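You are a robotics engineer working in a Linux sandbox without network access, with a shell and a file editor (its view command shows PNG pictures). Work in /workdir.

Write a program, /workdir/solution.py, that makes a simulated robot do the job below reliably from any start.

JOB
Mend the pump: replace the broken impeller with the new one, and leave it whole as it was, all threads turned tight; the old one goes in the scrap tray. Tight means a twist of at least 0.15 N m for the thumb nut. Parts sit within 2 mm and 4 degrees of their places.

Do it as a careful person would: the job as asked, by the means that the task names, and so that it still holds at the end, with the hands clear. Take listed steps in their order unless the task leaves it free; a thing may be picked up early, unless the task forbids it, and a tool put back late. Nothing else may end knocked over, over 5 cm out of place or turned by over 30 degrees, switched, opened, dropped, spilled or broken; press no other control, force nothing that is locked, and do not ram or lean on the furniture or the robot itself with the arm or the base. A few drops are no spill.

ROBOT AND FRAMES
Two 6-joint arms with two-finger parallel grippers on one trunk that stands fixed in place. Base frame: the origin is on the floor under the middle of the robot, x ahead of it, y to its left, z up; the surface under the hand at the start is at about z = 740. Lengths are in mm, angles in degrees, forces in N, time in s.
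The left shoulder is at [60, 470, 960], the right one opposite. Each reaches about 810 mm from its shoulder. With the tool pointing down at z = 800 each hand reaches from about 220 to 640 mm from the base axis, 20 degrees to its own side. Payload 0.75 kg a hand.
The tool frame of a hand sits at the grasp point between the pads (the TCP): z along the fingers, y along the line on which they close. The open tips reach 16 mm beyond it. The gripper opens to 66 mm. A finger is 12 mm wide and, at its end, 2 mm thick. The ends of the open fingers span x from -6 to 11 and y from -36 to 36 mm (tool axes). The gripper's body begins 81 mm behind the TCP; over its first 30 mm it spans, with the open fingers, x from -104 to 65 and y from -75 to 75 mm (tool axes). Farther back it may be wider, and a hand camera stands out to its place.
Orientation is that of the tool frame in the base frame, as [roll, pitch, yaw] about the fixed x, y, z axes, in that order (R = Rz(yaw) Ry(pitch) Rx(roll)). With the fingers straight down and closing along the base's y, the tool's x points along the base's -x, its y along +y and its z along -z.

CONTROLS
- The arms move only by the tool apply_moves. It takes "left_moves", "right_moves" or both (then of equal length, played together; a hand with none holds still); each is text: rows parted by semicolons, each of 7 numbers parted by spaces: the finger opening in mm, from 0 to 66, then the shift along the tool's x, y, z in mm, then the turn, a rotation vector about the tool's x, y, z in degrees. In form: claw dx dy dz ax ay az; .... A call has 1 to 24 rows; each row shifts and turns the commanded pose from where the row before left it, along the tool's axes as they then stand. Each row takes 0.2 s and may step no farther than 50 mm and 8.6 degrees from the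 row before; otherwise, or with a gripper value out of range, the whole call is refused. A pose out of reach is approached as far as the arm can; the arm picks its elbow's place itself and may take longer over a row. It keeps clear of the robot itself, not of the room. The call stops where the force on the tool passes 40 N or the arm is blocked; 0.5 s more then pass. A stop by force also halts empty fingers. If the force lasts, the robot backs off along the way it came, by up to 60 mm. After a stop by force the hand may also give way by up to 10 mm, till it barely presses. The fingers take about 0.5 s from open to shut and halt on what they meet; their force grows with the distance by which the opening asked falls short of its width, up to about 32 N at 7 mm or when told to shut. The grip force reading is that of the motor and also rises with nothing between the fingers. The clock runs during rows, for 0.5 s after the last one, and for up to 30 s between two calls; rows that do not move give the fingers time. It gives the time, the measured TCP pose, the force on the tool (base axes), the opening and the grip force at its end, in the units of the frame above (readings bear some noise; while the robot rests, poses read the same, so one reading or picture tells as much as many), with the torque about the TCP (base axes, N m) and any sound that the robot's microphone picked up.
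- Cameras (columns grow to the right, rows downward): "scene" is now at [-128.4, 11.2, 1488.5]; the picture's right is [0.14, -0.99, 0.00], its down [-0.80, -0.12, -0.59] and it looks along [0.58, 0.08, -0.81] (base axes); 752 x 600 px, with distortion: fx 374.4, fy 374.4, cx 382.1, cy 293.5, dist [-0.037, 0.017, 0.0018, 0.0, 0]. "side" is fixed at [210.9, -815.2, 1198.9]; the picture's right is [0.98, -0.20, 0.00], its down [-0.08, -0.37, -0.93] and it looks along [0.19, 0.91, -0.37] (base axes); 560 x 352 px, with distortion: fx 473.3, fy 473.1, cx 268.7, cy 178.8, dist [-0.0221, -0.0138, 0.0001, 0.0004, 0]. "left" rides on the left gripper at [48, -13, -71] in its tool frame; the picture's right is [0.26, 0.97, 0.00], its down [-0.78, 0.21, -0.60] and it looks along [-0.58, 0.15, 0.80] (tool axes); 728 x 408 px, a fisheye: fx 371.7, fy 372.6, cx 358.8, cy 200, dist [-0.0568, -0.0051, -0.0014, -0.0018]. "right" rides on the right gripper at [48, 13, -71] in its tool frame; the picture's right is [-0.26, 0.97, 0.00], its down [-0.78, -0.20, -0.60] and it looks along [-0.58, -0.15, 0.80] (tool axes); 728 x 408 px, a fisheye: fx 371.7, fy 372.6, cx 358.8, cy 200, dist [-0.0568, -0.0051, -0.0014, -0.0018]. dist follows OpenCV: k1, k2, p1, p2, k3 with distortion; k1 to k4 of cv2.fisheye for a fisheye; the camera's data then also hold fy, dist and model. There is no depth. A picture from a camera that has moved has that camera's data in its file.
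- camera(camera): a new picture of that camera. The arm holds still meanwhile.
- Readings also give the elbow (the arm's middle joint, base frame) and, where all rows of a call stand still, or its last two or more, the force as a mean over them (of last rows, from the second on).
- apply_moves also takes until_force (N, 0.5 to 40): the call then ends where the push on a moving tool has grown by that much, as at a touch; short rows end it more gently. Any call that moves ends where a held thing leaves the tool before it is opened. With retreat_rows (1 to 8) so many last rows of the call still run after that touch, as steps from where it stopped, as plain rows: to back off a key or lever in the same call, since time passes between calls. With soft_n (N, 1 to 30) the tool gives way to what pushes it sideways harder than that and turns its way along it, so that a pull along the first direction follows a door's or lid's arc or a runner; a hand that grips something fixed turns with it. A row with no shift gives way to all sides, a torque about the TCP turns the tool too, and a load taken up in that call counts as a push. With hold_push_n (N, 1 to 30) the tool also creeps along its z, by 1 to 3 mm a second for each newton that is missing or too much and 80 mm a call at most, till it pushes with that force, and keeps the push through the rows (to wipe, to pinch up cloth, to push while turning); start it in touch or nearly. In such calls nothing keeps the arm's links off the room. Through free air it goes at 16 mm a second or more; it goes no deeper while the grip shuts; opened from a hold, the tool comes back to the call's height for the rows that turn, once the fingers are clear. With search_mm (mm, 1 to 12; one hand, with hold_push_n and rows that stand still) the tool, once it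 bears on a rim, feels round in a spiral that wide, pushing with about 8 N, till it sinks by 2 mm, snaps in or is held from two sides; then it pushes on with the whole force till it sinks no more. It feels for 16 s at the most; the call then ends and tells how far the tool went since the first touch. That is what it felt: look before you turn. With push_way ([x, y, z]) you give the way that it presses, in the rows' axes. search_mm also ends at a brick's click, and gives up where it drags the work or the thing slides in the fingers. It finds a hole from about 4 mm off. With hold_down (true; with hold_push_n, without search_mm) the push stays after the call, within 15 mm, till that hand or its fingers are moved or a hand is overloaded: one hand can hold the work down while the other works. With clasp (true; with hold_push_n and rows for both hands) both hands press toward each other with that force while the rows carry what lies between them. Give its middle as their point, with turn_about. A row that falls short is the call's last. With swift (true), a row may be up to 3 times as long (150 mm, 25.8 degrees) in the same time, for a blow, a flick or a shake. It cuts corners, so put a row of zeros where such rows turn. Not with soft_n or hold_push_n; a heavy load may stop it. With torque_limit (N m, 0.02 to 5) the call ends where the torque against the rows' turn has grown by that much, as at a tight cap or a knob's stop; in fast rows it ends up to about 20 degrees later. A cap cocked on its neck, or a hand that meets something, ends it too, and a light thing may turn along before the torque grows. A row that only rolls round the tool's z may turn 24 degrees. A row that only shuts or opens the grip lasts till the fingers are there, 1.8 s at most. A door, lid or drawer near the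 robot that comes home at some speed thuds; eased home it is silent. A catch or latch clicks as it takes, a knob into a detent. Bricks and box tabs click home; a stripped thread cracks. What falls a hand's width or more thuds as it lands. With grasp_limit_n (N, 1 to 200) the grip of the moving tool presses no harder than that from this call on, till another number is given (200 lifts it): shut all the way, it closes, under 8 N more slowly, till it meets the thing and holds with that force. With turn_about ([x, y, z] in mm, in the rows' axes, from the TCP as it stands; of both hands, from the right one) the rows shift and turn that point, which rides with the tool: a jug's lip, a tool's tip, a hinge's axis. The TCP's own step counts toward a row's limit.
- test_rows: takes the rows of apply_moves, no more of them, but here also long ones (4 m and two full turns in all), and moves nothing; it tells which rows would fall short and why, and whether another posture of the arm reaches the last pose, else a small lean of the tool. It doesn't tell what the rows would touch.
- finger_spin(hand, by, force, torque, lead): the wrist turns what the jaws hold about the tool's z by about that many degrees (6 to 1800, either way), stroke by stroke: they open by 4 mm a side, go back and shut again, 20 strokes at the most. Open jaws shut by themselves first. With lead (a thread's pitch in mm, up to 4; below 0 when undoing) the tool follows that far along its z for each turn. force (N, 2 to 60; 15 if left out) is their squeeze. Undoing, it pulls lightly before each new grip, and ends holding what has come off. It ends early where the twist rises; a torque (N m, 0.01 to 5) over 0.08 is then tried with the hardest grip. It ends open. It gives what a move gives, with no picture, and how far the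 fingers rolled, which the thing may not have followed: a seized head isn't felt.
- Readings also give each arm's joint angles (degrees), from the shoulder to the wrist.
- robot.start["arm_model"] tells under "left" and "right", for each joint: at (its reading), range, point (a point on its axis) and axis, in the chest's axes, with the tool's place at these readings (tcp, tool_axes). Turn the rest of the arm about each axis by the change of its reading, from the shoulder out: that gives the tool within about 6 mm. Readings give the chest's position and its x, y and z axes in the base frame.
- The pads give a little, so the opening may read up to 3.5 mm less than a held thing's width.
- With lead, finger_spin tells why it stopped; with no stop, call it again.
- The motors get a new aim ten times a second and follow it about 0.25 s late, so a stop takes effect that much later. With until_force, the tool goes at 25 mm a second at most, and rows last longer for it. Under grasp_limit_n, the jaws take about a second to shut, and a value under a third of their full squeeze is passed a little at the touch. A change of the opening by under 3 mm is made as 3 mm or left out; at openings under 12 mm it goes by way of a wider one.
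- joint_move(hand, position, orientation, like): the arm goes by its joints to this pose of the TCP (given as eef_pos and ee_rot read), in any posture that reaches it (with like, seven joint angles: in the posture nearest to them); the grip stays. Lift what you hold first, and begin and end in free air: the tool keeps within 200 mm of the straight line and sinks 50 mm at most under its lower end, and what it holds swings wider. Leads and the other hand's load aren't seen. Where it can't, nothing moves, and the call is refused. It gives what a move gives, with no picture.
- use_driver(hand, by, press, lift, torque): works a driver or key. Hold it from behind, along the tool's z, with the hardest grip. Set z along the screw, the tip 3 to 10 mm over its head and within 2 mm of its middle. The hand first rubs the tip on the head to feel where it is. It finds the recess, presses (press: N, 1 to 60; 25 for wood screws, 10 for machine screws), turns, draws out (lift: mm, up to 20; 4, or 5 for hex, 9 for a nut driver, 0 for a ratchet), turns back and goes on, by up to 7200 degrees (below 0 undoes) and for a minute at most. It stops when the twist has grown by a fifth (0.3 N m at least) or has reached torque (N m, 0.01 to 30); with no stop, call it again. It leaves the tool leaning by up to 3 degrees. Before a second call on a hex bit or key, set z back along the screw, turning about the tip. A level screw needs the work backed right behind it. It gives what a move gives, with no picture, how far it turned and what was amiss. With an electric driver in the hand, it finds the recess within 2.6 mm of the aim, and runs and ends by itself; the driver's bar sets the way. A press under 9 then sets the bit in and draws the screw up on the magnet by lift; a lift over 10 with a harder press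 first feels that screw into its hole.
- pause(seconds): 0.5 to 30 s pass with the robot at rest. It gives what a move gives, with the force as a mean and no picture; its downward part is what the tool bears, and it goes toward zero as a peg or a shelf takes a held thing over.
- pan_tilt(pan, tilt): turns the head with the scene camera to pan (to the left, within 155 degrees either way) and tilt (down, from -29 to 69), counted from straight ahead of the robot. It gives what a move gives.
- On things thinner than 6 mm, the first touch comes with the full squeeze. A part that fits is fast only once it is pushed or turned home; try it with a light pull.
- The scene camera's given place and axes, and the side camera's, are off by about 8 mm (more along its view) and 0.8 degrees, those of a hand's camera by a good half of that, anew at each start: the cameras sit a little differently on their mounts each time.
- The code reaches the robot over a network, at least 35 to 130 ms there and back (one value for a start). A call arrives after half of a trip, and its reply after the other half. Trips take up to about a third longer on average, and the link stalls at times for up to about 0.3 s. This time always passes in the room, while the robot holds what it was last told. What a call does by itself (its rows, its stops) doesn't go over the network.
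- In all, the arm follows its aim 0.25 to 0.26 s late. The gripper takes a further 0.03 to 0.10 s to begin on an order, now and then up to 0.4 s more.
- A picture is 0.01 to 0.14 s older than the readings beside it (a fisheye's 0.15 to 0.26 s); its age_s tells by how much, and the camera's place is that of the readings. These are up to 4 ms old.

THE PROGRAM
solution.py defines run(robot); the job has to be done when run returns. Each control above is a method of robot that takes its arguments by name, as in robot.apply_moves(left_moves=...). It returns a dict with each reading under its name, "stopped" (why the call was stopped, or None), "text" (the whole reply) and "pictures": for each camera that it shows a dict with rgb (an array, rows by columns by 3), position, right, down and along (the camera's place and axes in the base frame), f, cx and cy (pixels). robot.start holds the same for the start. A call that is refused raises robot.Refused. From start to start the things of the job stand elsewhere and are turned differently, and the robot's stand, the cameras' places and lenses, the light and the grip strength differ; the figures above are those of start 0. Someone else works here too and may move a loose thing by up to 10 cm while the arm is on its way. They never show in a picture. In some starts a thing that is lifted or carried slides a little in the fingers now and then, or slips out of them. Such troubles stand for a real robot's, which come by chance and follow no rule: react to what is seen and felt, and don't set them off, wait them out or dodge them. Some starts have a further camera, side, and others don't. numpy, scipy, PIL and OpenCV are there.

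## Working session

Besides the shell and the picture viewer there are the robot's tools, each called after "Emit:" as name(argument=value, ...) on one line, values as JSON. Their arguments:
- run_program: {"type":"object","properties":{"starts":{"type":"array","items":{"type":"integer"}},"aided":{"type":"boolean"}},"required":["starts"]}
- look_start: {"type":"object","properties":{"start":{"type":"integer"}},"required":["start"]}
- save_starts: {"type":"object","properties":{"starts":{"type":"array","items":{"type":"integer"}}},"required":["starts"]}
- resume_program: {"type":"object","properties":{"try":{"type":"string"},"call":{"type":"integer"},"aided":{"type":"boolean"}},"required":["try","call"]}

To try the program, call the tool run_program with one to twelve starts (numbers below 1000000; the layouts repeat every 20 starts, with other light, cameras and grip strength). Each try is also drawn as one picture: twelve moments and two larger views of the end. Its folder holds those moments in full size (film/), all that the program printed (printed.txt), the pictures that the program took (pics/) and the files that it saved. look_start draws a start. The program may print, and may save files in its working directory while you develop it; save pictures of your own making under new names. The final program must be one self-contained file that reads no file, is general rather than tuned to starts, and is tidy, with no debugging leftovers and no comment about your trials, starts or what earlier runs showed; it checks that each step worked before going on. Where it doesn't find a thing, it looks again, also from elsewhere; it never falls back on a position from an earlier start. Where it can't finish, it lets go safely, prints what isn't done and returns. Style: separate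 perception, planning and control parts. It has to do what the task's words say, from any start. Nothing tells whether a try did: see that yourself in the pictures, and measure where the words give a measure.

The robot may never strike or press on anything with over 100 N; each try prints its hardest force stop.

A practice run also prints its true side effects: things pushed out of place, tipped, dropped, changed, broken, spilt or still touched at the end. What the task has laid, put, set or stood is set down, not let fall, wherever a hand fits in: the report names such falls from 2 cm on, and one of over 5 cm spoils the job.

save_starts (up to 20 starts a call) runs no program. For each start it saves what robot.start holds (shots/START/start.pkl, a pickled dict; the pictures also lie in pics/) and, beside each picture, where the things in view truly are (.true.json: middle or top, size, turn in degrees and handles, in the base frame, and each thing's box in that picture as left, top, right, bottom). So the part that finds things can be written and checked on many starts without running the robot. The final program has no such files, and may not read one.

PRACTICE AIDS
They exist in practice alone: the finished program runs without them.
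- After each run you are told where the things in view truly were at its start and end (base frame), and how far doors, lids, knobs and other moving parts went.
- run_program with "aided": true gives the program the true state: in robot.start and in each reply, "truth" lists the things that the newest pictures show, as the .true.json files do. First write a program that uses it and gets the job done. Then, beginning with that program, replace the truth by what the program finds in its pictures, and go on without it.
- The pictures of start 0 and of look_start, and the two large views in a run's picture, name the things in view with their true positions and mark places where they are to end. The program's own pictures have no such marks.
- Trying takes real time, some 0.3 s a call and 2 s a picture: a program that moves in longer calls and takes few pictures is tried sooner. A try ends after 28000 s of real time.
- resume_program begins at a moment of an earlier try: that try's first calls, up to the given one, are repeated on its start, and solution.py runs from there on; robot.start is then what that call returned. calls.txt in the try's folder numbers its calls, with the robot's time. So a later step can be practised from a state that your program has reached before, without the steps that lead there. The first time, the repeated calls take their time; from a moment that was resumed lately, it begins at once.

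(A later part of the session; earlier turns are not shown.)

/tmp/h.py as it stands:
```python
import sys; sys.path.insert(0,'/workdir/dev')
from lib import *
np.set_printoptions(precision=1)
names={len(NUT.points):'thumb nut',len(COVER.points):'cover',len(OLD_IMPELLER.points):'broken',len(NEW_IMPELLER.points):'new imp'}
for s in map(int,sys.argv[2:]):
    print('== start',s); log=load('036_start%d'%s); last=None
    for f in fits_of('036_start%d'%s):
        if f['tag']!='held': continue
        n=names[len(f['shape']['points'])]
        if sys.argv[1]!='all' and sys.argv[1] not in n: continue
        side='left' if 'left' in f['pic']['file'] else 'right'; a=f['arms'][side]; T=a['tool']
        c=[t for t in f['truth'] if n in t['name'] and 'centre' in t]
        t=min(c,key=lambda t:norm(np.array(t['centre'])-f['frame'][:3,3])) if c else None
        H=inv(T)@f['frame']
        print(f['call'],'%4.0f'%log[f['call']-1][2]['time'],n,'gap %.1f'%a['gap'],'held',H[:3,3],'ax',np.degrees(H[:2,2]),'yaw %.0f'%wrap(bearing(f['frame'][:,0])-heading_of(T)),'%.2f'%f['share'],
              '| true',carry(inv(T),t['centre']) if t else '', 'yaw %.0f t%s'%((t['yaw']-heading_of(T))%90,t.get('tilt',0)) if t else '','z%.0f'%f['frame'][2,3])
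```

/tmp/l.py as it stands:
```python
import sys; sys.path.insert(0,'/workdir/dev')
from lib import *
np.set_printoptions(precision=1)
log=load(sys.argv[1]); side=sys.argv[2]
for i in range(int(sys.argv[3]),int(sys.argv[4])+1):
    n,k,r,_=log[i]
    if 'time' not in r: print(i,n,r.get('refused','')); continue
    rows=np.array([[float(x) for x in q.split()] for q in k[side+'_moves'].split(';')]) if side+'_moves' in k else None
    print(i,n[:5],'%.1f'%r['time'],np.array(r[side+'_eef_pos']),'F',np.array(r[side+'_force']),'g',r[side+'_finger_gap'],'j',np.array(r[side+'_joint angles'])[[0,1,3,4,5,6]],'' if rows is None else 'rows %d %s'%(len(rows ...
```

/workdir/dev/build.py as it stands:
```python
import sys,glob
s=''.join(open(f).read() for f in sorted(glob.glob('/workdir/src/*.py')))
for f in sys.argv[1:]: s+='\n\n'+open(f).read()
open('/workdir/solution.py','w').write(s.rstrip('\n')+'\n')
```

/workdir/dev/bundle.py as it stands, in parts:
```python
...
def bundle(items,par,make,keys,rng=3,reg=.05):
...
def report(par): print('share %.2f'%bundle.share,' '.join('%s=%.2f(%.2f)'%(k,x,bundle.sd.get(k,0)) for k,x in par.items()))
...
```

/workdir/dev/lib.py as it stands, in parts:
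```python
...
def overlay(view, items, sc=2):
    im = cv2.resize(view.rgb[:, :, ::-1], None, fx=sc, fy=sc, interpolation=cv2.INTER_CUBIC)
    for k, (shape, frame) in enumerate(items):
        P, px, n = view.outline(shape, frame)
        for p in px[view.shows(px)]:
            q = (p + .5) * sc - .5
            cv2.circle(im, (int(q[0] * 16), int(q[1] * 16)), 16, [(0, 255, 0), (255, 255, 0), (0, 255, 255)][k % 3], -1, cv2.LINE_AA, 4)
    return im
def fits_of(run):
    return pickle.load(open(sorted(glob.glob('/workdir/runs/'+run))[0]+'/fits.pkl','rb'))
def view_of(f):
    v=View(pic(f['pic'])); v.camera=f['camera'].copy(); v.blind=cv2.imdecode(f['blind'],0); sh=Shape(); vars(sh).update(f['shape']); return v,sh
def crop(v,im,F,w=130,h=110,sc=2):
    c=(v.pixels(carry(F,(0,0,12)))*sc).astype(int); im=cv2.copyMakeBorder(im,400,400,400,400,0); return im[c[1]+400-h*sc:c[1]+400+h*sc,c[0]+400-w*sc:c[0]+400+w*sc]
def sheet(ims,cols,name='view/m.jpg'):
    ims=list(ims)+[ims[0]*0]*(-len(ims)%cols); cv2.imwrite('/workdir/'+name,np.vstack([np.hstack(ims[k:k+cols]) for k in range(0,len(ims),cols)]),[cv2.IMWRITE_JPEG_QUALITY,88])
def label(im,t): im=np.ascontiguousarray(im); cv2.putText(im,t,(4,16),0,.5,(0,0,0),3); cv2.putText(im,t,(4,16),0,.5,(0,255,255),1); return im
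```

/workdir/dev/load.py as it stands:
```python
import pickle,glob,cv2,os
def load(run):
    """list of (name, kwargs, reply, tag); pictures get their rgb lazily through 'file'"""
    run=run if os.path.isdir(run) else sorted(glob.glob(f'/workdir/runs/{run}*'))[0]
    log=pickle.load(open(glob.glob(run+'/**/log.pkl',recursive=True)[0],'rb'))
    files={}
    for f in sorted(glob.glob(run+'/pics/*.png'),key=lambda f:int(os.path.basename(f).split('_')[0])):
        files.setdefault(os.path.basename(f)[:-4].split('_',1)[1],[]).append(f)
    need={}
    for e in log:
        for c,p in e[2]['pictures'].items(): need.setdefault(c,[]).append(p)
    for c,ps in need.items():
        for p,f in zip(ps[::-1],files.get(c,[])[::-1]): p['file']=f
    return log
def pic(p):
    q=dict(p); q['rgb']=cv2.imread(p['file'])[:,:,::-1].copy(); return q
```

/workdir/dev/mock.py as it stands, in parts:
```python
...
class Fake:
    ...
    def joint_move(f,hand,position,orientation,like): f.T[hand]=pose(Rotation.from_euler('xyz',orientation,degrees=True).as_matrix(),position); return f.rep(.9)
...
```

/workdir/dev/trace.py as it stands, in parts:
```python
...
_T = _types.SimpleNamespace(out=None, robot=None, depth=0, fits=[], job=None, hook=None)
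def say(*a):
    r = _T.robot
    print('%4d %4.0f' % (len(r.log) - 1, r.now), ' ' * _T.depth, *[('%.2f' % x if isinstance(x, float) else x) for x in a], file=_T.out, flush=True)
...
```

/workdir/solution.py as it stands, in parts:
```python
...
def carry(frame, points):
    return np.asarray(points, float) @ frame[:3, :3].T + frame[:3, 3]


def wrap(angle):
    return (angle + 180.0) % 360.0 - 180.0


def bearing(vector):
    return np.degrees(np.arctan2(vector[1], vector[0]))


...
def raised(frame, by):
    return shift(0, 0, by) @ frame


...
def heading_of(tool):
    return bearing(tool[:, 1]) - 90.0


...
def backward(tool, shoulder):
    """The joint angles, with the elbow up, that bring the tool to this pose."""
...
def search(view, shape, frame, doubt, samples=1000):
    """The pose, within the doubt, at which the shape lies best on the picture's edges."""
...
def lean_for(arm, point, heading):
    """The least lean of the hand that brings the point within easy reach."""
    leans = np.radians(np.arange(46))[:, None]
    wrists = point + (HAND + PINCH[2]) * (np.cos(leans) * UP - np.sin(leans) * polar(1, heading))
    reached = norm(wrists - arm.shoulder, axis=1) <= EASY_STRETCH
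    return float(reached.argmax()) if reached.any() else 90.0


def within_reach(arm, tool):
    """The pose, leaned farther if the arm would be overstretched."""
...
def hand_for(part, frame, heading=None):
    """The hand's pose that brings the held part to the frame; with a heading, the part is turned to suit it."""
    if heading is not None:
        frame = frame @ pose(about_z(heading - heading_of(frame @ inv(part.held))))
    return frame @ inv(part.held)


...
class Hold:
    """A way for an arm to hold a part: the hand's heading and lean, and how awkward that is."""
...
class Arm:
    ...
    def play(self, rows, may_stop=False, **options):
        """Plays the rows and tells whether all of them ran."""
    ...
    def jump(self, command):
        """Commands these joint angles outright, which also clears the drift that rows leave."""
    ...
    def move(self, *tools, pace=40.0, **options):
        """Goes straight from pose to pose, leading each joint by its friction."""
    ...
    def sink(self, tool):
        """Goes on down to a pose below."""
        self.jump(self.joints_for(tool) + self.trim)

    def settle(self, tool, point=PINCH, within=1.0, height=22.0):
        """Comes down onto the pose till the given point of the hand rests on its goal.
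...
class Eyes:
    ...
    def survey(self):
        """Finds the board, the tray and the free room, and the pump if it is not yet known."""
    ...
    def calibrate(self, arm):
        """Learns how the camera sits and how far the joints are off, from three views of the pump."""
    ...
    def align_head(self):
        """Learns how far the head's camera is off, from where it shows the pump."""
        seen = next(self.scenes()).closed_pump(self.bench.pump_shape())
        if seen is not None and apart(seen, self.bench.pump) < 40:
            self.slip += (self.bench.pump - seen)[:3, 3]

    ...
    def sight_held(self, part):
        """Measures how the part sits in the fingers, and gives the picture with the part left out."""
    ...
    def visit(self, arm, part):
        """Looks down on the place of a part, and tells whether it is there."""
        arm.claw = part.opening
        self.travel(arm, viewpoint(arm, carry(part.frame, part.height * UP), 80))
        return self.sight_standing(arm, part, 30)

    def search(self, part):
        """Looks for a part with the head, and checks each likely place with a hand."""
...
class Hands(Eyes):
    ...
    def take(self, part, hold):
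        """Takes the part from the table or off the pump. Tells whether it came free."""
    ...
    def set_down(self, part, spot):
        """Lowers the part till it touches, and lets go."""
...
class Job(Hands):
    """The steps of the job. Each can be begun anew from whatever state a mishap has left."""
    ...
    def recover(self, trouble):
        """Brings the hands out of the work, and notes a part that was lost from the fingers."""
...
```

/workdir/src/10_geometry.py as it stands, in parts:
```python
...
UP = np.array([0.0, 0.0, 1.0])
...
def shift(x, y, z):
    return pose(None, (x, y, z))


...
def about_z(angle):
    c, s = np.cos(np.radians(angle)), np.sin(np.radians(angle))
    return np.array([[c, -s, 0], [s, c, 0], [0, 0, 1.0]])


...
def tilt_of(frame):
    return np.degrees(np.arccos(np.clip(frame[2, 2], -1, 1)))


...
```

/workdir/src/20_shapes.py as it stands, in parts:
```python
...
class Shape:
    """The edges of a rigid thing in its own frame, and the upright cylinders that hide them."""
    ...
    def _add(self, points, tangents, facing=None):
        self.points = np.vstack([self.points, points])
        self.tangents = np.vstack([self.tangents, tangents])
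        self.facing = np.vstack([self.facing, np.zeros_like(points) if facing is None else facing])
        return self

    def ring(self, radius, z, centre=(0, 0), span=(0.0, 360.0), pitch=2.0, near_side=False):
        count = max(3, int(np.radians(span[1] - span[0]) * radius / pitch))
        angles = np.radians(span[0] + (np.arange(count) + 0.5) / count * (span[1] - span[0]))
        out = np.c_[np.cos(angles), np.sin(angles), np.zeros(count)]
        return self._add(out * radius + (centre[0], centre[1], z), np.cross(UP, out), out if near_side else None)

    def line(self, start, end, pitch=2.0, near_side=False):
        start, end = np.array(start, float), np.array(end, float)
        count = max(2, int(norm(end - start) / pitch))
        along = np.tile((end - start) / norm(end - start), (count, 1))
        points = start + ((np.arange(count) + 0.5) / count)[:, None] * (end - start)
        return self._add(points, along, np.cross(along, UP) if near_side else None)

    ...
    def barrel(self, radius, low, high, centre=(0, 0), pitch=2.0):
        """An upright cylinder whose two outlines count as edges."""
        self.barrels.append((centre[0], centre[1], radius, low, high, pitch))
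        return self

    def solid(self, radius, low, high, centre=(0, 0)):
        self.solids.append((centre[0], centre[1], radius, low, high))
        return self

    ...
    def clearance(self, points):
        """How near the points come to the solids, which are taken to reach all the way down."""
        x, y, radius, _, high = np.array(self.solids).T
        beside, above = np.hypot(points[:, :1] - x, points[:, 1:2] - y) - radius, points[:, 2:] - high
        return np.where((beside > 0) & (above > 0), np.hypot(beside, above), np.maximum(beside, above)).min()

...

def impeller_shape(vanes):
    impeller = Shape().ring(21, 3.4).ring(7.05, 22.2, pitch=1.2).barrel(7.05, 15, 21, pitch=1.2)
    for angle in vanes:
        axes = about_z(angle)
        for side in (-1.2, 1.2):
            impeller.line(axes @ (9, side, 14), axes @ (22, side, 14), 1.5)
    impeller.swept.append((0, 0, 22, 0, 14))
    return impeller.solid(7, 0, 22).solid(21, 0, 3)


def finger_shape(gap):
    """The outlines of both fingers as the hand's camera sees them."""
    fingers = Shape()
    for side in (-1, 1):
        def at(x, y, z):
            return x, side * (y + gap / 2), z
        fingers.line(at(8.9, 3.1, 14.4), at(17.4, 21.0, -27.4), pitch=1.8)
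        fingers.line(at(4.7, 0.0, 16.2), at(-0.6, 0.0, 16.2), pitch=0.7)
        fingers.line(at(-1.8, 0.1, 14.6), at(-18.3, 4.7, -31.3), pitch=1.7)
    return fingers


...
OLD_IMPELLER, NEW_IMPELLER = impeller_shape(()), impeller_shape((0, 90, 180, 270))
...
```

```bash
cd /workdir
cp /tmp/l.py dev/calls.py; cp /tmp/h.py dev/held.py; cp /tmp/b.py dev/plans.py
cat > /tmp/v.py <<'E'
import sys; sys.path.insert(0,'/workdir/dev')
from lib import *
ims=[]; sc=3
for s in (0,1,3,8,2,10):
    A=fits_of('036_start%d'%s)
    f=[f for f in A if f['tag']=='held' and len(f['shape']['points'])==len(OLD_IMPELLER.points)][0]
    g=[h for h in A if h['call']<f['call'] and h['tag']=='pump'][-1]
    v,sh=view_of(g); a=cv2.resize(v.rgb[:,:,::-1],None,fx=sc,fy=sc,interpolation=cv2.INTER_CUBIC)
    ims.append(label(crop(v,a,g['frame']@shift(0,0,68),75,60,sc),'s%d'%s))
for s in (0,3,10):
    A=fits_of('036_start%d'%s)
    f=[f for f in A if f['tag']=='standing' and len(f['shape']['points'])==len(NEW_IMPELLER.points)][1]
    v,sh=view_of(f); ims.append(crop(v,overlay(v,[(sh,f['frame'])],sc),f['frame'],75,60,sc))
sheet(ims,3)
E
python3 /tmp/v.py
```

```text
(no output)
```

View /workdir/view/m.jpg

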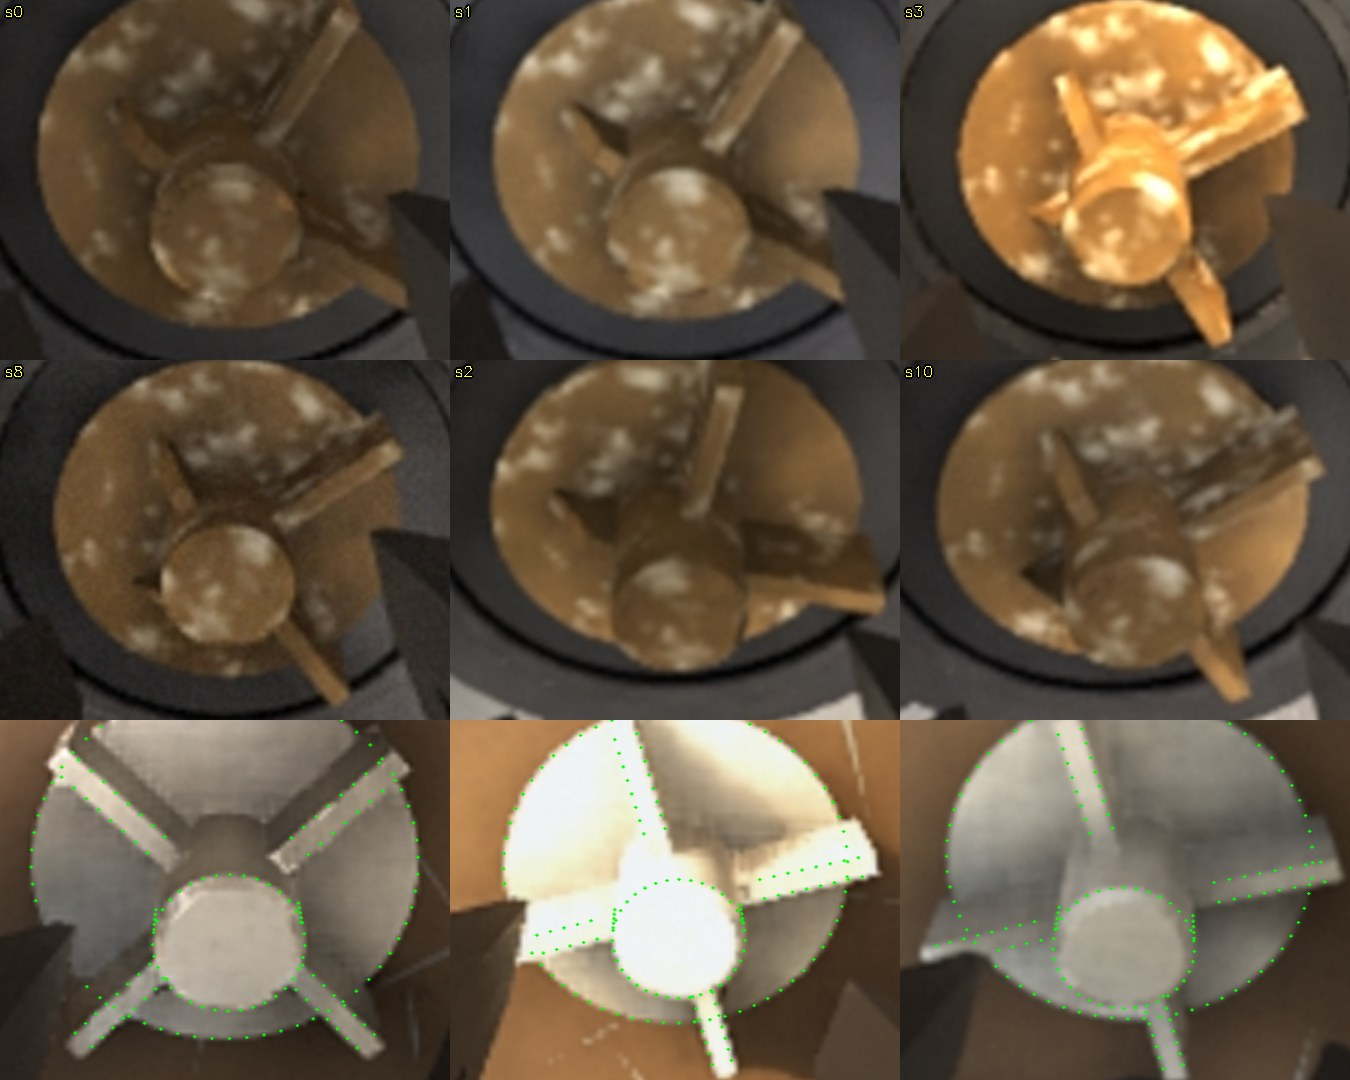

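```bash
cd /workdir; awk '$2>=560 && $2<=720' runs/036_start6/dev.txt | grep -E "take |dock|sight_both|height_of|!!|recover|set_down|press" | cut -c1-135; echo; awk '$2>=845 && $2<=880' runs/036_start8/dev.txt | grep -E "take |dock|sight_both|height_of|!!|recover|set_down|press" | cut -c1-135;  python3 dev/calls.py 036_start8 left 576 589 | cut -c1-200
```

```text
 392  569   take new impeller left h354 l0 c0.2
 407  584   dock new impeller lean 1
 411  590    sight_both> [-0.7  1.5 36.6 -0.  -0.  78.6]
 416  594    sight_both> [-0.3  0.4 -0.4  0.   0.  78.6]
 419  596    height_of> 83.70 p [373.5  66.6 842.1] F [-1.5  0.9  9. ] tw 0.08 gap 12.8
 425  602    sight_both> [-0.4  0.4 -0.2 -0.2  0.3 78.1]
 433  610    sight_both> [-0.1  0.1 -0.8  0.  -0.2 78.3]
 436  612    height_of> 84.98 p [374.   65.9 842.9] F [-0.7  1.2 10.4] tw 0.05 gap 12.8
 445  621    sight_both> [-0.   1.1 -0.7  0.1  0.7 78. ]
 448  623    height_of> 85.41 p [375.5  66.3 844.1] F [ 0.2  0.2 14.1] tw 0.06 gap 12.8
 454  628    sight_both> [-0.6 -0.9 -0.7  0.  -0.2 78. ]
 457  630    height_of> 83.40 p [372.6  67.2 842.1] F [-0.7  0.9 11. ] tw 0.10 gap 12.8
 463  636    sight_both> [ 0.8  0.   0.2 -0.1 -0.3 78. ]
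 466  638    height_of> 85.46 p [374.1  65.6 844.3] F [-5.8  7.7 11. ] tw 0.06 gap 12.8
 472  644    sight_both> [-1.   1.  -0.3  0.1 -0.4 78.2]
 477  648    sight_both> [-0.4  0.5 -0.6  0.1  0.3 77.9]
 480  650    height_of> 83.76 p [372.7  66.9 842.7] F [-0.5  0.7 10.6] tw 0.11 gap 12.8
 486  656    sight_both> [-0.1 -0.5 -0.6  0.4  0.2 77.8]
 489  658    height_of> 83.58 p [372.6  66.9 842.3] F [-0.2 -0.7 12. ] tw 0.10 gap 12.8
 495  664    sight_both> [ 0.   1.5 -0.7 -0.2 -0.4 78.5]
 498  666    height_of> 85.43 p [375.2  66.8 844.2] F [-4.9  7.8  9.6] tw 0.10 gap 12.8
 510  678    sight_both> [-1.8 -0.6 -0.1 -0.  -0.8 78.4]
 513  680    height_of> 78.50 p [371.8  68.2 837. ] F [-3.   3.   1.9] tw -0.05 gap 12.8
 515  681    height_of> 78.26 p [371.8  68.1 836.6] F [-2.3  2.   2.4] tw -0.06 gap 12.8
 518  683    height_of> 74.03 p [372.4  67.4 832.4] F [-1.   1.9  9.5] tw -0.06 gap 12.8
 518  683   press_home
 519  686    !! stopped in row 13 (left hand): the force on the tool changed by as muc heard: snap
 523  690    height_of> 72.81 p [370.   70.3 831.6] F [  0.7  -1.  -20.8] tw -0.02 gap 12.8
 524  695    !! stopped in row 20 (left hand): the force on the tool changed by as muc
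 527  698    !! None heard: pop
 528  698    height_of> 85.78 p [372.6  67.1 851.2] F [ 0.2 -1.5 -3.5] tw -0.07 gap 12.8
 531  707  recover ***** the new impeller does not snap on
 535  712   dock new impeller lean 9
 538  714    sight_both> [-1.5  1.4 48.6  8.8 25.  84. ]

 568  846    sight_both> [-0.1 -0.2 -0.6  0.2  0.   6.2]
 571  848    height_of> 78.65 p [330.9 -42.4 838.2] F [-0.4 -1.6  1.6] tw 0.08 gap 13.0
 573  849    height_of> 78.36 p [330.8 -42.2 837.8] F [ 1.1 -0.7  3. ] tw 0.11 gap 13.0
 576  852    height_of> 73.02 p [330.9 -42.2 832.8] F [ 0.  -2.7  7.2] tw 0.02 gap 13.0
 576  852   press_home
 577  855    !! stopped in row 14 (left hand): the force on the tool changed by as muc
 585  874  recover ***** the new impeller does not snap on
 589  880   dock new impeller lean 1
576 camera 
577 apply 855.4 [332.1 -40.6 839.3] F [-4.5  8.5 -0.6] g 13.0 j [62.5 54.8 43.9 -1.6 80.5  3.3] rows 22 [ 0.7 -1.1 42.7  0.1 -0.1  0. ]  stopped in row 14 (left hand):
578 apply 856.3 [332.3 -40.9 840.1] F [  4.1 -11.6  -3.3] g 13.0 j [62.5 54.8 43.8 -1.5 80.7  3.2] rows 1 [ -5.1   3.6 -15.6   0.1  -1.8  -0.3]  
579 apply 857.9 [335.9 -43.8 859.8] F [ 1.9 -4.6 -2.9] g 13.0 j [62.3 53.8 41.9 -1.6 82.2  3.2] rows 5 [ -3.4   0.4 -19.    0.   -0.9  -0.1]  
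580 apply 862.8 [340.8 -51.7 849.7] F [-7.8 11.8 19.8] g 13.0 j [62.2 53.5 44.6 -1.5 76.5  3.2] rows 18 [ 2.7  1.4 53.8 -0.1  0.6 -0. ]  
581 apply 863.6 [342.8 -54.1 854.6] F [-1.2  4.8 -3.1] g 13.0 j [62.2 53.7 43.4 -1.6 77.   3.2] rows 1 [-13.7   0.4 -45.    0.3  -4.3  -0.2]  
582 apply 865.9 [345.8 -56.  872.1] F [-1.2  0.8 -4.7] g 13.0 j [62.  53.2 40.9 -1.7 79.2  3.2] rows 8 [ -7.2   1.2 -20.2   0.   -1.3  -0.1]  
583 apply 870.9 [350.2 -59.2 839.8] F [ 1.4 -0.5  3. ] g 13.0 j [61.8 54.5 44.8 -1.6 72.5  3. ] rows 19 [ 7.6  1.  53.5 -0.2  0.9 -0.1]  
584 apply 871.7 [352.  -61.2 842. ] F [  4.2 -10.   -2.9] g 13.0 j [61.7 54.5 44.4 -1.7 72.2  3. ] rows 1 [-10.5   1.9 -22.3   0.2  -2.5  -0.1]  
585 apply 873.5 [355.3 -65.2 865. ] F [  6.3 -11.7  -2.1] g 13.0 j [61.6 53.  43.2 -1.6 73.   3.1] rows 6 [ -8.4   1.  -19.8  -0.1  -1.5  -0.1]  
586 pause 874.7 [355.3 -65.1 865.3] F [  6.5 -12.1  -2.3] g 13.0 j [61.6 52.9 43.2 -1.6 73.   3.1]   
587 apply 877.1 [356.4 -66.2 907.6] F [ 3.4 -5.  -3.1] g 13.0 j [61.6 50.8 39.4 -1.7 77.6  3.1] rows 9 [-12.5   2.4 -42.8   0.2  -1.9  -0.4]  
588 pause 878.3 [356.5 -66.2 908.1] F [ 2.2 -5.1 -3. ] g 13.0 j [61.6 50.7 39.4 -1.7 77.6  3.1]   
589 apply 879.5 [356.6 -66.1 908.4] F [ 2.  -4.6 -3. ] g 13.0 j [61.6 50.7 39.4 -1.7 77.6  3.1]   
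```

```bash
cd /workdir
cat dev/bundle.py; cat > /tmp/v.py <<'E'
import sys; sys.path.insert(0,'/workdir/dev')
from lib import *
ims=[]; sc=4
for s,k in ((0,0),(0,1),(8,1),(2,1)):
    A=fits_of('036_start%d'%s)
    f=[f for f in A if f['tag']=='standing' and len(f['shape']['points'])==len(NEW_IMPELLER.points)][k]
    v,sh=view_of(f); a=cv2.resize(v.rgb[:,:,::-1],None,fx=sc,fy=sc,interpolation=cv2.INTER_CUBIC); ims.append(crop(v,a,f['frame']@shift(0,0,-4),80,72,sc))
sheet(ims,2)
E
python3 /tmp/v.py
```

```text
from lib import *
def raw(shape, eye):
    """all edge points, tangents, and mask"""
    s=Shape()._add(shape.points,shape.tangents); s.barrels=shape.barrels
    P,T=s.edges(eye); n=len(shape.points); way=eye-shape.points
    ok=np.ones(len(P),bool); ok[:n]=~shape.facing.any(axis=1)|((way*shape.facing).sum(1)>0.12*norm(way,axis=1))
    return P,T,ok&~shape.hides(P,eye)
def bundle(items,par,make,keys,rng=3,reg=.05):
    obs=[]; base=make(par); alt={}
    for v,F in items:
        loc=inv(v.camera)@F; eye=inv(loc)[:3,3]; P,T,ok=raw(base,eye)
        px=v.project(carry(loc,P)); al=v.project(carry(loc,P+.1*T))-px; al/=norm(al,axis=1)[:,None]+1e-12; n=np.c_[al[:,1],-al[:,0]]
        ok&=v.shows(px); d,g=v.nearest_edges(px[ok],n[ok],rng)
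        J=np.stack([((v.project(carry(loc@step(.01*e),P[ok]))-px[ok])*n[ok]).sum(1)*100 for e in np.eye(6)],1)
        K=[]
        for k in keys:
            for h in (.003,-.003):
                if (k,h) not in alt: alt[k,h]=make({**par,k:par[k]+h})
                Q=raw(alt[k,h],eye)[0]
                if len(Q)==len(P): break
            K.append(((v.project(carry(loc,Q[ok]))-px[ok])*n[ok]).sum(1)/h)
        obs.append((J,np.stack(K,1),d,g))
    n=len(keys); A=np.zeros((sum(len(o[2]) for o in obs),n+6*len(obs))); i=0
    for k,(J,K,d,g) in enumerate(obs): A[i:i+len(d),:n]=K; A[i:i+len(d),n+6*k:n+6*k+6]=J; i+=len(d)
    d=np.concatenate([o[2] for o in obs]); g=np.concatenate([o[3] for o in obs]); x=np.zeros(A.shape[1])
    for _ in range(5):
        w=g/(1+((d-A@x)/(rng/3))**2)**2; H=(A.T*w)@A+reg*np.eye(len(x)); x=np.linalg.solve(H,(A.T*w)@d)
    for k,dx in zip(keys,x): par[k]+=dx
    bundle.sd=dict(zip(keys,np.sqrt(np.diag(inv(H)))[:n]*.5)); bundle.share=np.mean(g&(abs(d-A@x)<.9))
    return [(v,F@step(x[n+6*k:n+6*k+6])) for k,(v,F) in enumerate(items)]
def report(par): print('share %.2f'%bundle.share,' '.join('%s=%.2f(%.2f)'%(k,x,bundle.sd.get(k,0)) for k,x in par.items()))
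def fromfile(f):
    p=json.load(open(f[:-4]+'.json')); p=p.get('camera',p) if isinstance(p.get('camera'),dict) else p; p['file']=f; return pic(p)
def sheet(name,ims,cols,box=None,sc=1):
    if box: ims=[i[box[1]:box[3],box[0]:box[2]] for i in ims]
    while len(ims)%cols: ims.append(np.zeros_like(ims[0]))
    im=np.vstack([np.hstack(ims[k:k+cols]) for k in range(0,len(ims),cols)])
    cv2.imwrite('/workdir/view/'+name,cv2.resize(im,None,fx=sc,fy=sc,interpolation=cv2.INTER_AREA))
def ckpt(name):
    import __main__; __main__.Fit=Fit
    return pickle.load(open('/workdir/ckpt/'+name,'rb'))[1]
def handview(p,arm,gap=66):
    """arm: dict of Arm attributes"""
    v=View(p); read=v.camera@inv(arm['given_mount']); v.camera=forward(backward(read,arm['shoulder'])+arm['offsets'],arm['shoulder'])@arm['mount']
    v.cover_up([carry(inv(arm['mount']),h) for h in finger_hulls(gap)]); return v
```

View /workdir/view/m.jpg

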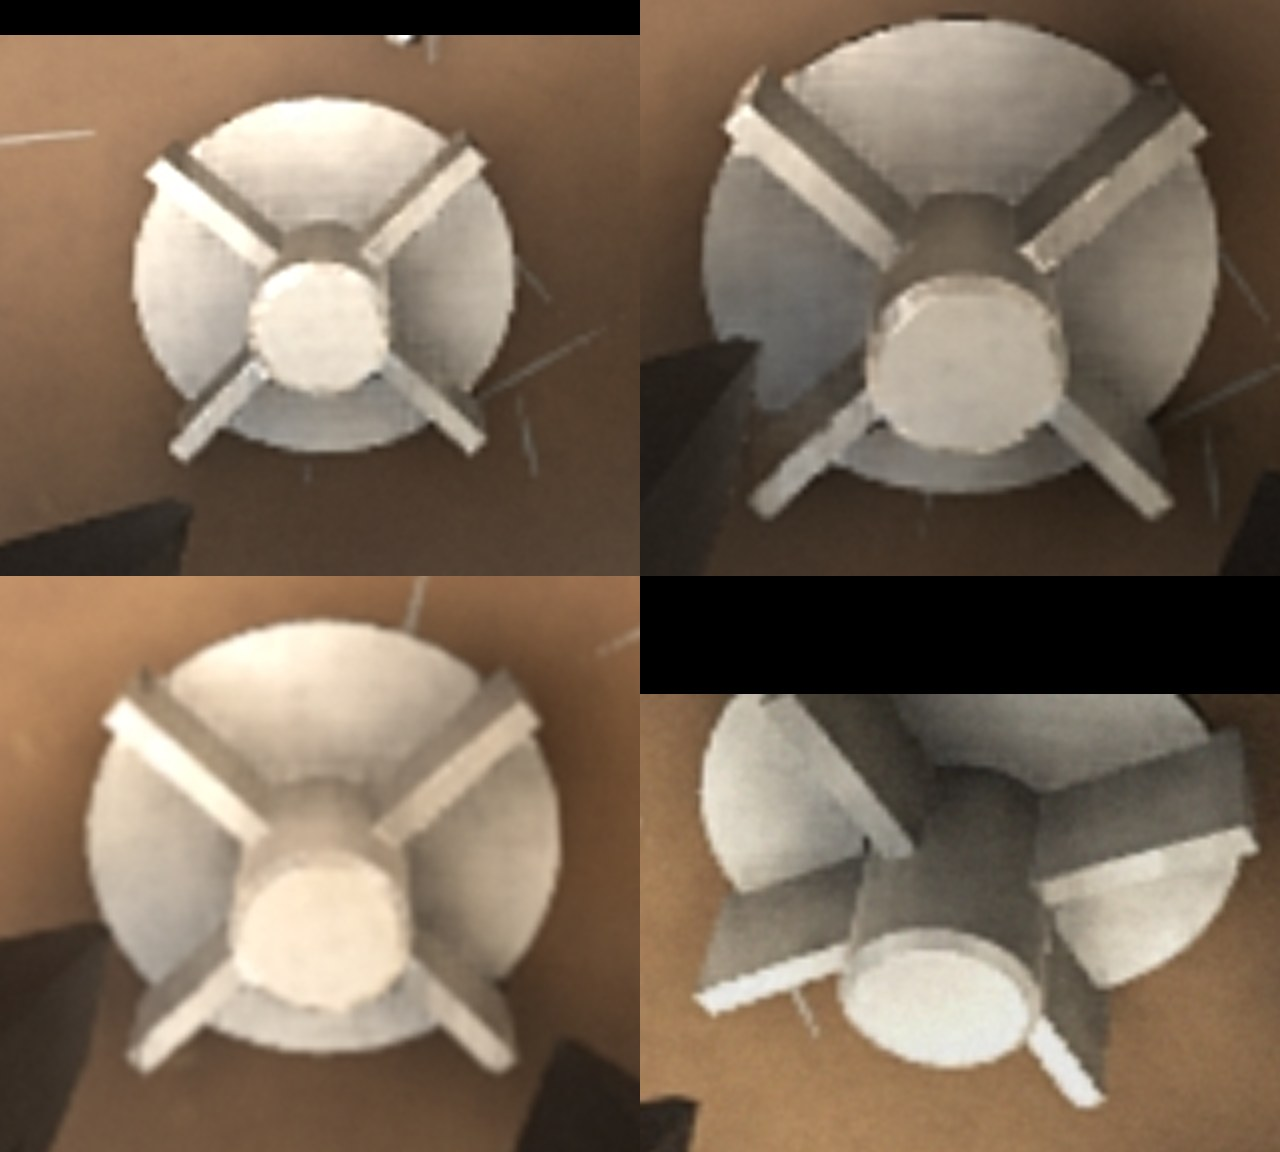

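```bash
cd /workdir; sed -i 's/^def sheet(name,ims,cols,box=None,sc=1):/def sheet2(name,ims,cols,box=None,sc=1):/' dev/bundle.py; cat > dev/impfit.py <<'E'
import sys; sys.path.insert(0,'/workdir/dev')
from bundle import *
def make(p):
    s=Shape().ring(p['R'],p['t'],pitch=1.5).ring(p['r1'],p['h1'],pitch=1.0).ring(p['r2'],p['h2'],pitch=1.0).barrel(p['r2'],14.5,20.5,pitch=1.0)
    s.ring(p['r2'],p['t'],pitch=1.0,near_side=True)
    for a in (0,90,180,270):
        A=about_z(a); w=p['w']; L=p['L']; H=p['H']
        for sd in (-1,1):
            s.line(A@(8,sd*w,H),A@(22.2,sd*w,H),1.3)
            P=np.array([A@(L,sd*w,z) for z in np.arange(4.5,13.5,1.2)]); s._add(P,np.tile(UP,(len(P),1)))
        s._add(np.array([A@(L,y,H) for y in (-.5,0,.5)]),np.tile(A@(0,1,0),(3,1)))
        for r in np.arange(8,22.1,1.4): s.solid(1.4,3,14,A@(r,0,0))
    return s.solid(7,0,21).solid(6,0,22).solid(21,0,3)
if __name__=='__main__':
    items=[]
    for s in (0,1,2,3,6,8,10):
        for f in fits_of('036_start%d'%s):
            if f['tag']=='standing' and len(f['shape']['points'])==len(NEW_IMPELLER.points) and f['share']>.7: items.append((view_of(f)[0],f['frame']))
    print(len(items))
    par=dict(R=21,t=3.2,r1=6,h1=22,r2=7,h2=21,w=1.2,L=23,H=14)
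    for rng in (3,3,2,2,2,2):
        items=bundle(items,par,make,['R','t','r1','r2','h2','w','H'],rng); report(par)
    sc=3; sheet([crop(v,overlay(v,[(make(par),F)],sc),F@shift(0,0,-4),80,72,sc) for v,F in items[1:13:2]],3)
    for v,F in items: print('%.1f'%F[2,3],'%.1f'%tilt_of(F),end=' | ')
E
python3 dev/impfit.py
```

```text
19
share 0.83 R=21.01(0.01) t=1.96(0.05) r1=6.08(0.01) h1=22.00(0.00) r2=6.93(0.01) h2=20.82(0.03) w=1.28(0.01) L=23.00(0.00) H=12.93(0.03)
share 0.83 R=21.05(0.01) t=1.84(0.06) r1=6.14(0.01) h1=22.00(0.00) r2=6.98(0.01) h2=20.76(0.03) w=1.28(0.01) L=23.00(0.00) H=12.84(0.03)
share 0.83 R=21.04(0.01) t=1.88(0.06) r1=6.11(0.01) h1=22.00(0.00) r2=6.99(0.01) h2=20.81(0.03) w=1.29(0.01) L=23.00(0.00) H=12.87(0.03)
share 0.83 R=21.04(0.01) t=1.90(0.06) r1=6.10(0.01) h1=22.00(0.00) r2=6.99(0.01) h2=20.84(0.03) w=1.29(0.01) L=23.00(0.00) H=12.90(0.03)
share 0.83 R=21.04(0.01) t=1.91(0.06) r1=6.09(0.01) h1=22.00(0.00) r2=6.99(0.01) h2=20.85(0.03) w=1.29(0.01) L=23.00(0.00) H=12.90(0.03)
share 0.83 R=21.04(0.01) t=1.91(0.06) r1=6.09(0.01) h1=22.00(0.00) r2=6.99(0.01) h2=20.84(0.03) w=1.29(0.01) L=23.00(0.00) H=12.90(0.03)
746.1 0.1 | 746.5 0.2 | 746.0 0.1 | 746.0 0.2 | 746.0 0.3 | 746.2 0.6 | 741.6 0.3 | 741.1 0.0 | 741.2 0.2 | 747.9 0.7 | 741.2 0.4 | 740.3 0.2 | 740.4 0.2 | 745.2 0.3 | 745.7 0.2 | 746.6 0.3 | 746.9 0.4 | 745.9 0.4 | 746.0 0.1 | 
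```

View /workdir/view/m.jpg

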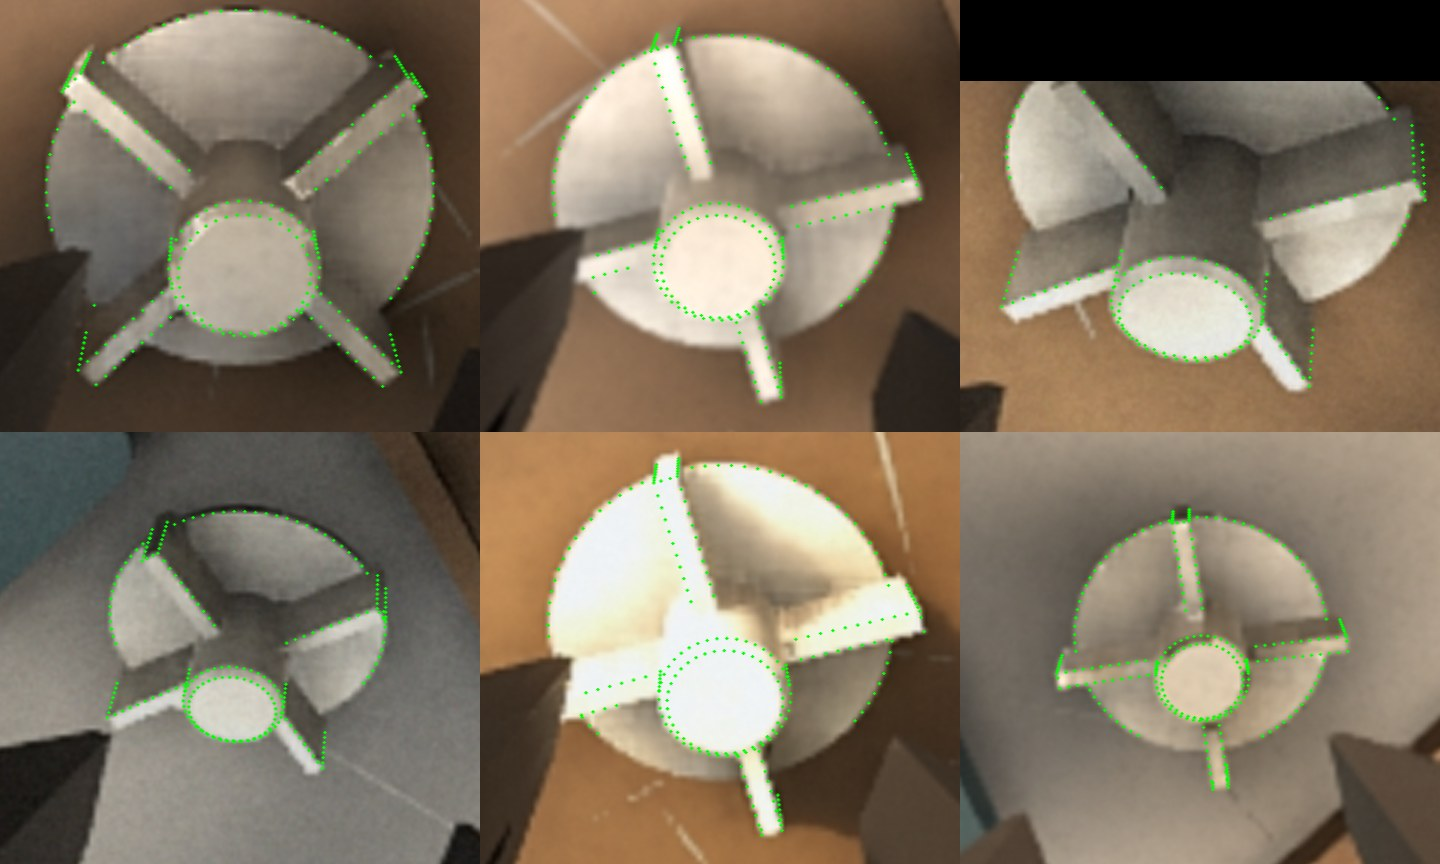

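```bash
cd /workdir; python3 - <<'E'
s=open('src/20_shapes.py').read()
a=s.index('def impeller_shape'); b=s.index('def finger_shape')
s=s[:a]+'''def impeller_shape(vanes):
    impeller = Shape().ring(21, 2, pitch=1.5).ring(6.1, 22, pitch=1).ring(7, 20.9, pitch=1).barrel(7, 14, 20.5, pitch=1)
    for angle in vanes:
        axes = about_z(angle)
        for side in (-1.3, 1.3):
            impeller.line(axes @ (8, side, 12.9), axes @ (22.5, side, 12.9), 1.3)
            impeller.line(axes @ (23, side, 3), axes @ (23, side, 12.5), 2)
        impeller.line(axes @ (23, -1, 12.9), axes @ (23, 1, 12.9), 0.6)
        for radius in np.arange(8, 22.1, 2):
            impeller.solid(1.5, 2, 12.9, axes @ (radius, 0, 0))
    impeller.swept.append((0, 0, 22, 0, 13))
    return impeller.solid(7, 0, 21).solid(6, 0, 22).solid(21, 0, 2)


'''+s[b:]
open('src/20_shapes.py','w').write(s)
E
cat > dev/e15.py <<'E'
def _run(robot):
    j=Job(robot); b=j.bench; j.survey(); arm=j.arms[0]; j.calibrate(arm); j.align_head(); p=b.new; j.search(p)
    def tr(tag):
        try: j.sight_held(p)
        except Trouble as t: say('T',t)
        t=[t for t in _T.robot.truth if t['name']=='new impeller']; T=arm.tool
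        say('##',tag,'gap',arm.gap,'held',p.held[:3,3],np.degrees(p.held[:2,2]),'true',carry(inv(T),t[0]['centre']) if t else '',(round((t[0]['yaw']-heading_of(T))%90),t[0].get('tilt')) if t else '','fz',arm.reply['left_force'][2],'grip',arm.reply['left_finger_force'])
    for name,pinch,width,opening,off,lean in (('ends',10,45.5,60,0,0),('hub',21.5,12.5,30,45,0),('V',12,15,30,45,0),('ends15',10,45.5,60,0,15),('V15',12,15,30,45,15),('hub15',22,12.5,30,45,15)):
        p.pinch,p.width,p.opening=pinch,width,opening
        try:
            if not j.visit(arm,p): j.search(p)
            az=bearing(p.frame[:3,3]-arm.shoulder); hs=bearing(p.frame[:,0])+off+np.arange(0,360,90); h=hs[np.abs(wrap(hs-az)).argmin()]
            spot=p.frame.copy(); j.take(p,Hold(arm,h,max(lean,lean_for(arm,p.frame[:3,3]+40*UP,h)),0)); tr(name+' taken')
            for k in range(2):
                arm.move(within_reach(arm,shift(0,-60,50)@hand_for(p,spot)),pace=25)
                for _ in range(2): arm.settle(hand_for(p,raised(spot,20)),within=9)
                tr(name+' swung')
            arm.sink(hand_for(p,raised(spot,3))); cmd=backward(arm.aim,arm.shoulder)
            down=arm.aim[:3,:3].T@-UP*2
            arm.play([(0,*down,0,0,0)]*22,until_force=30,may_stop=True); tr(name+' pressed')
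            arm.jump(cmd); tr(name+' eased')
            arm.move(hand_for(p,raised(spot,25)),pace=5); tr(name+' lifted')
            j.set_down(p,spot)
        except Trouble as t:
            say('TROUBLE',t); j.recover(t)
            if p.arm: j.set_down(p,spot)
E
python3 dev/build.py dev/trace.py dev/e15.py; python3 -m py_compile solution.py
```

```text
(no output)
```

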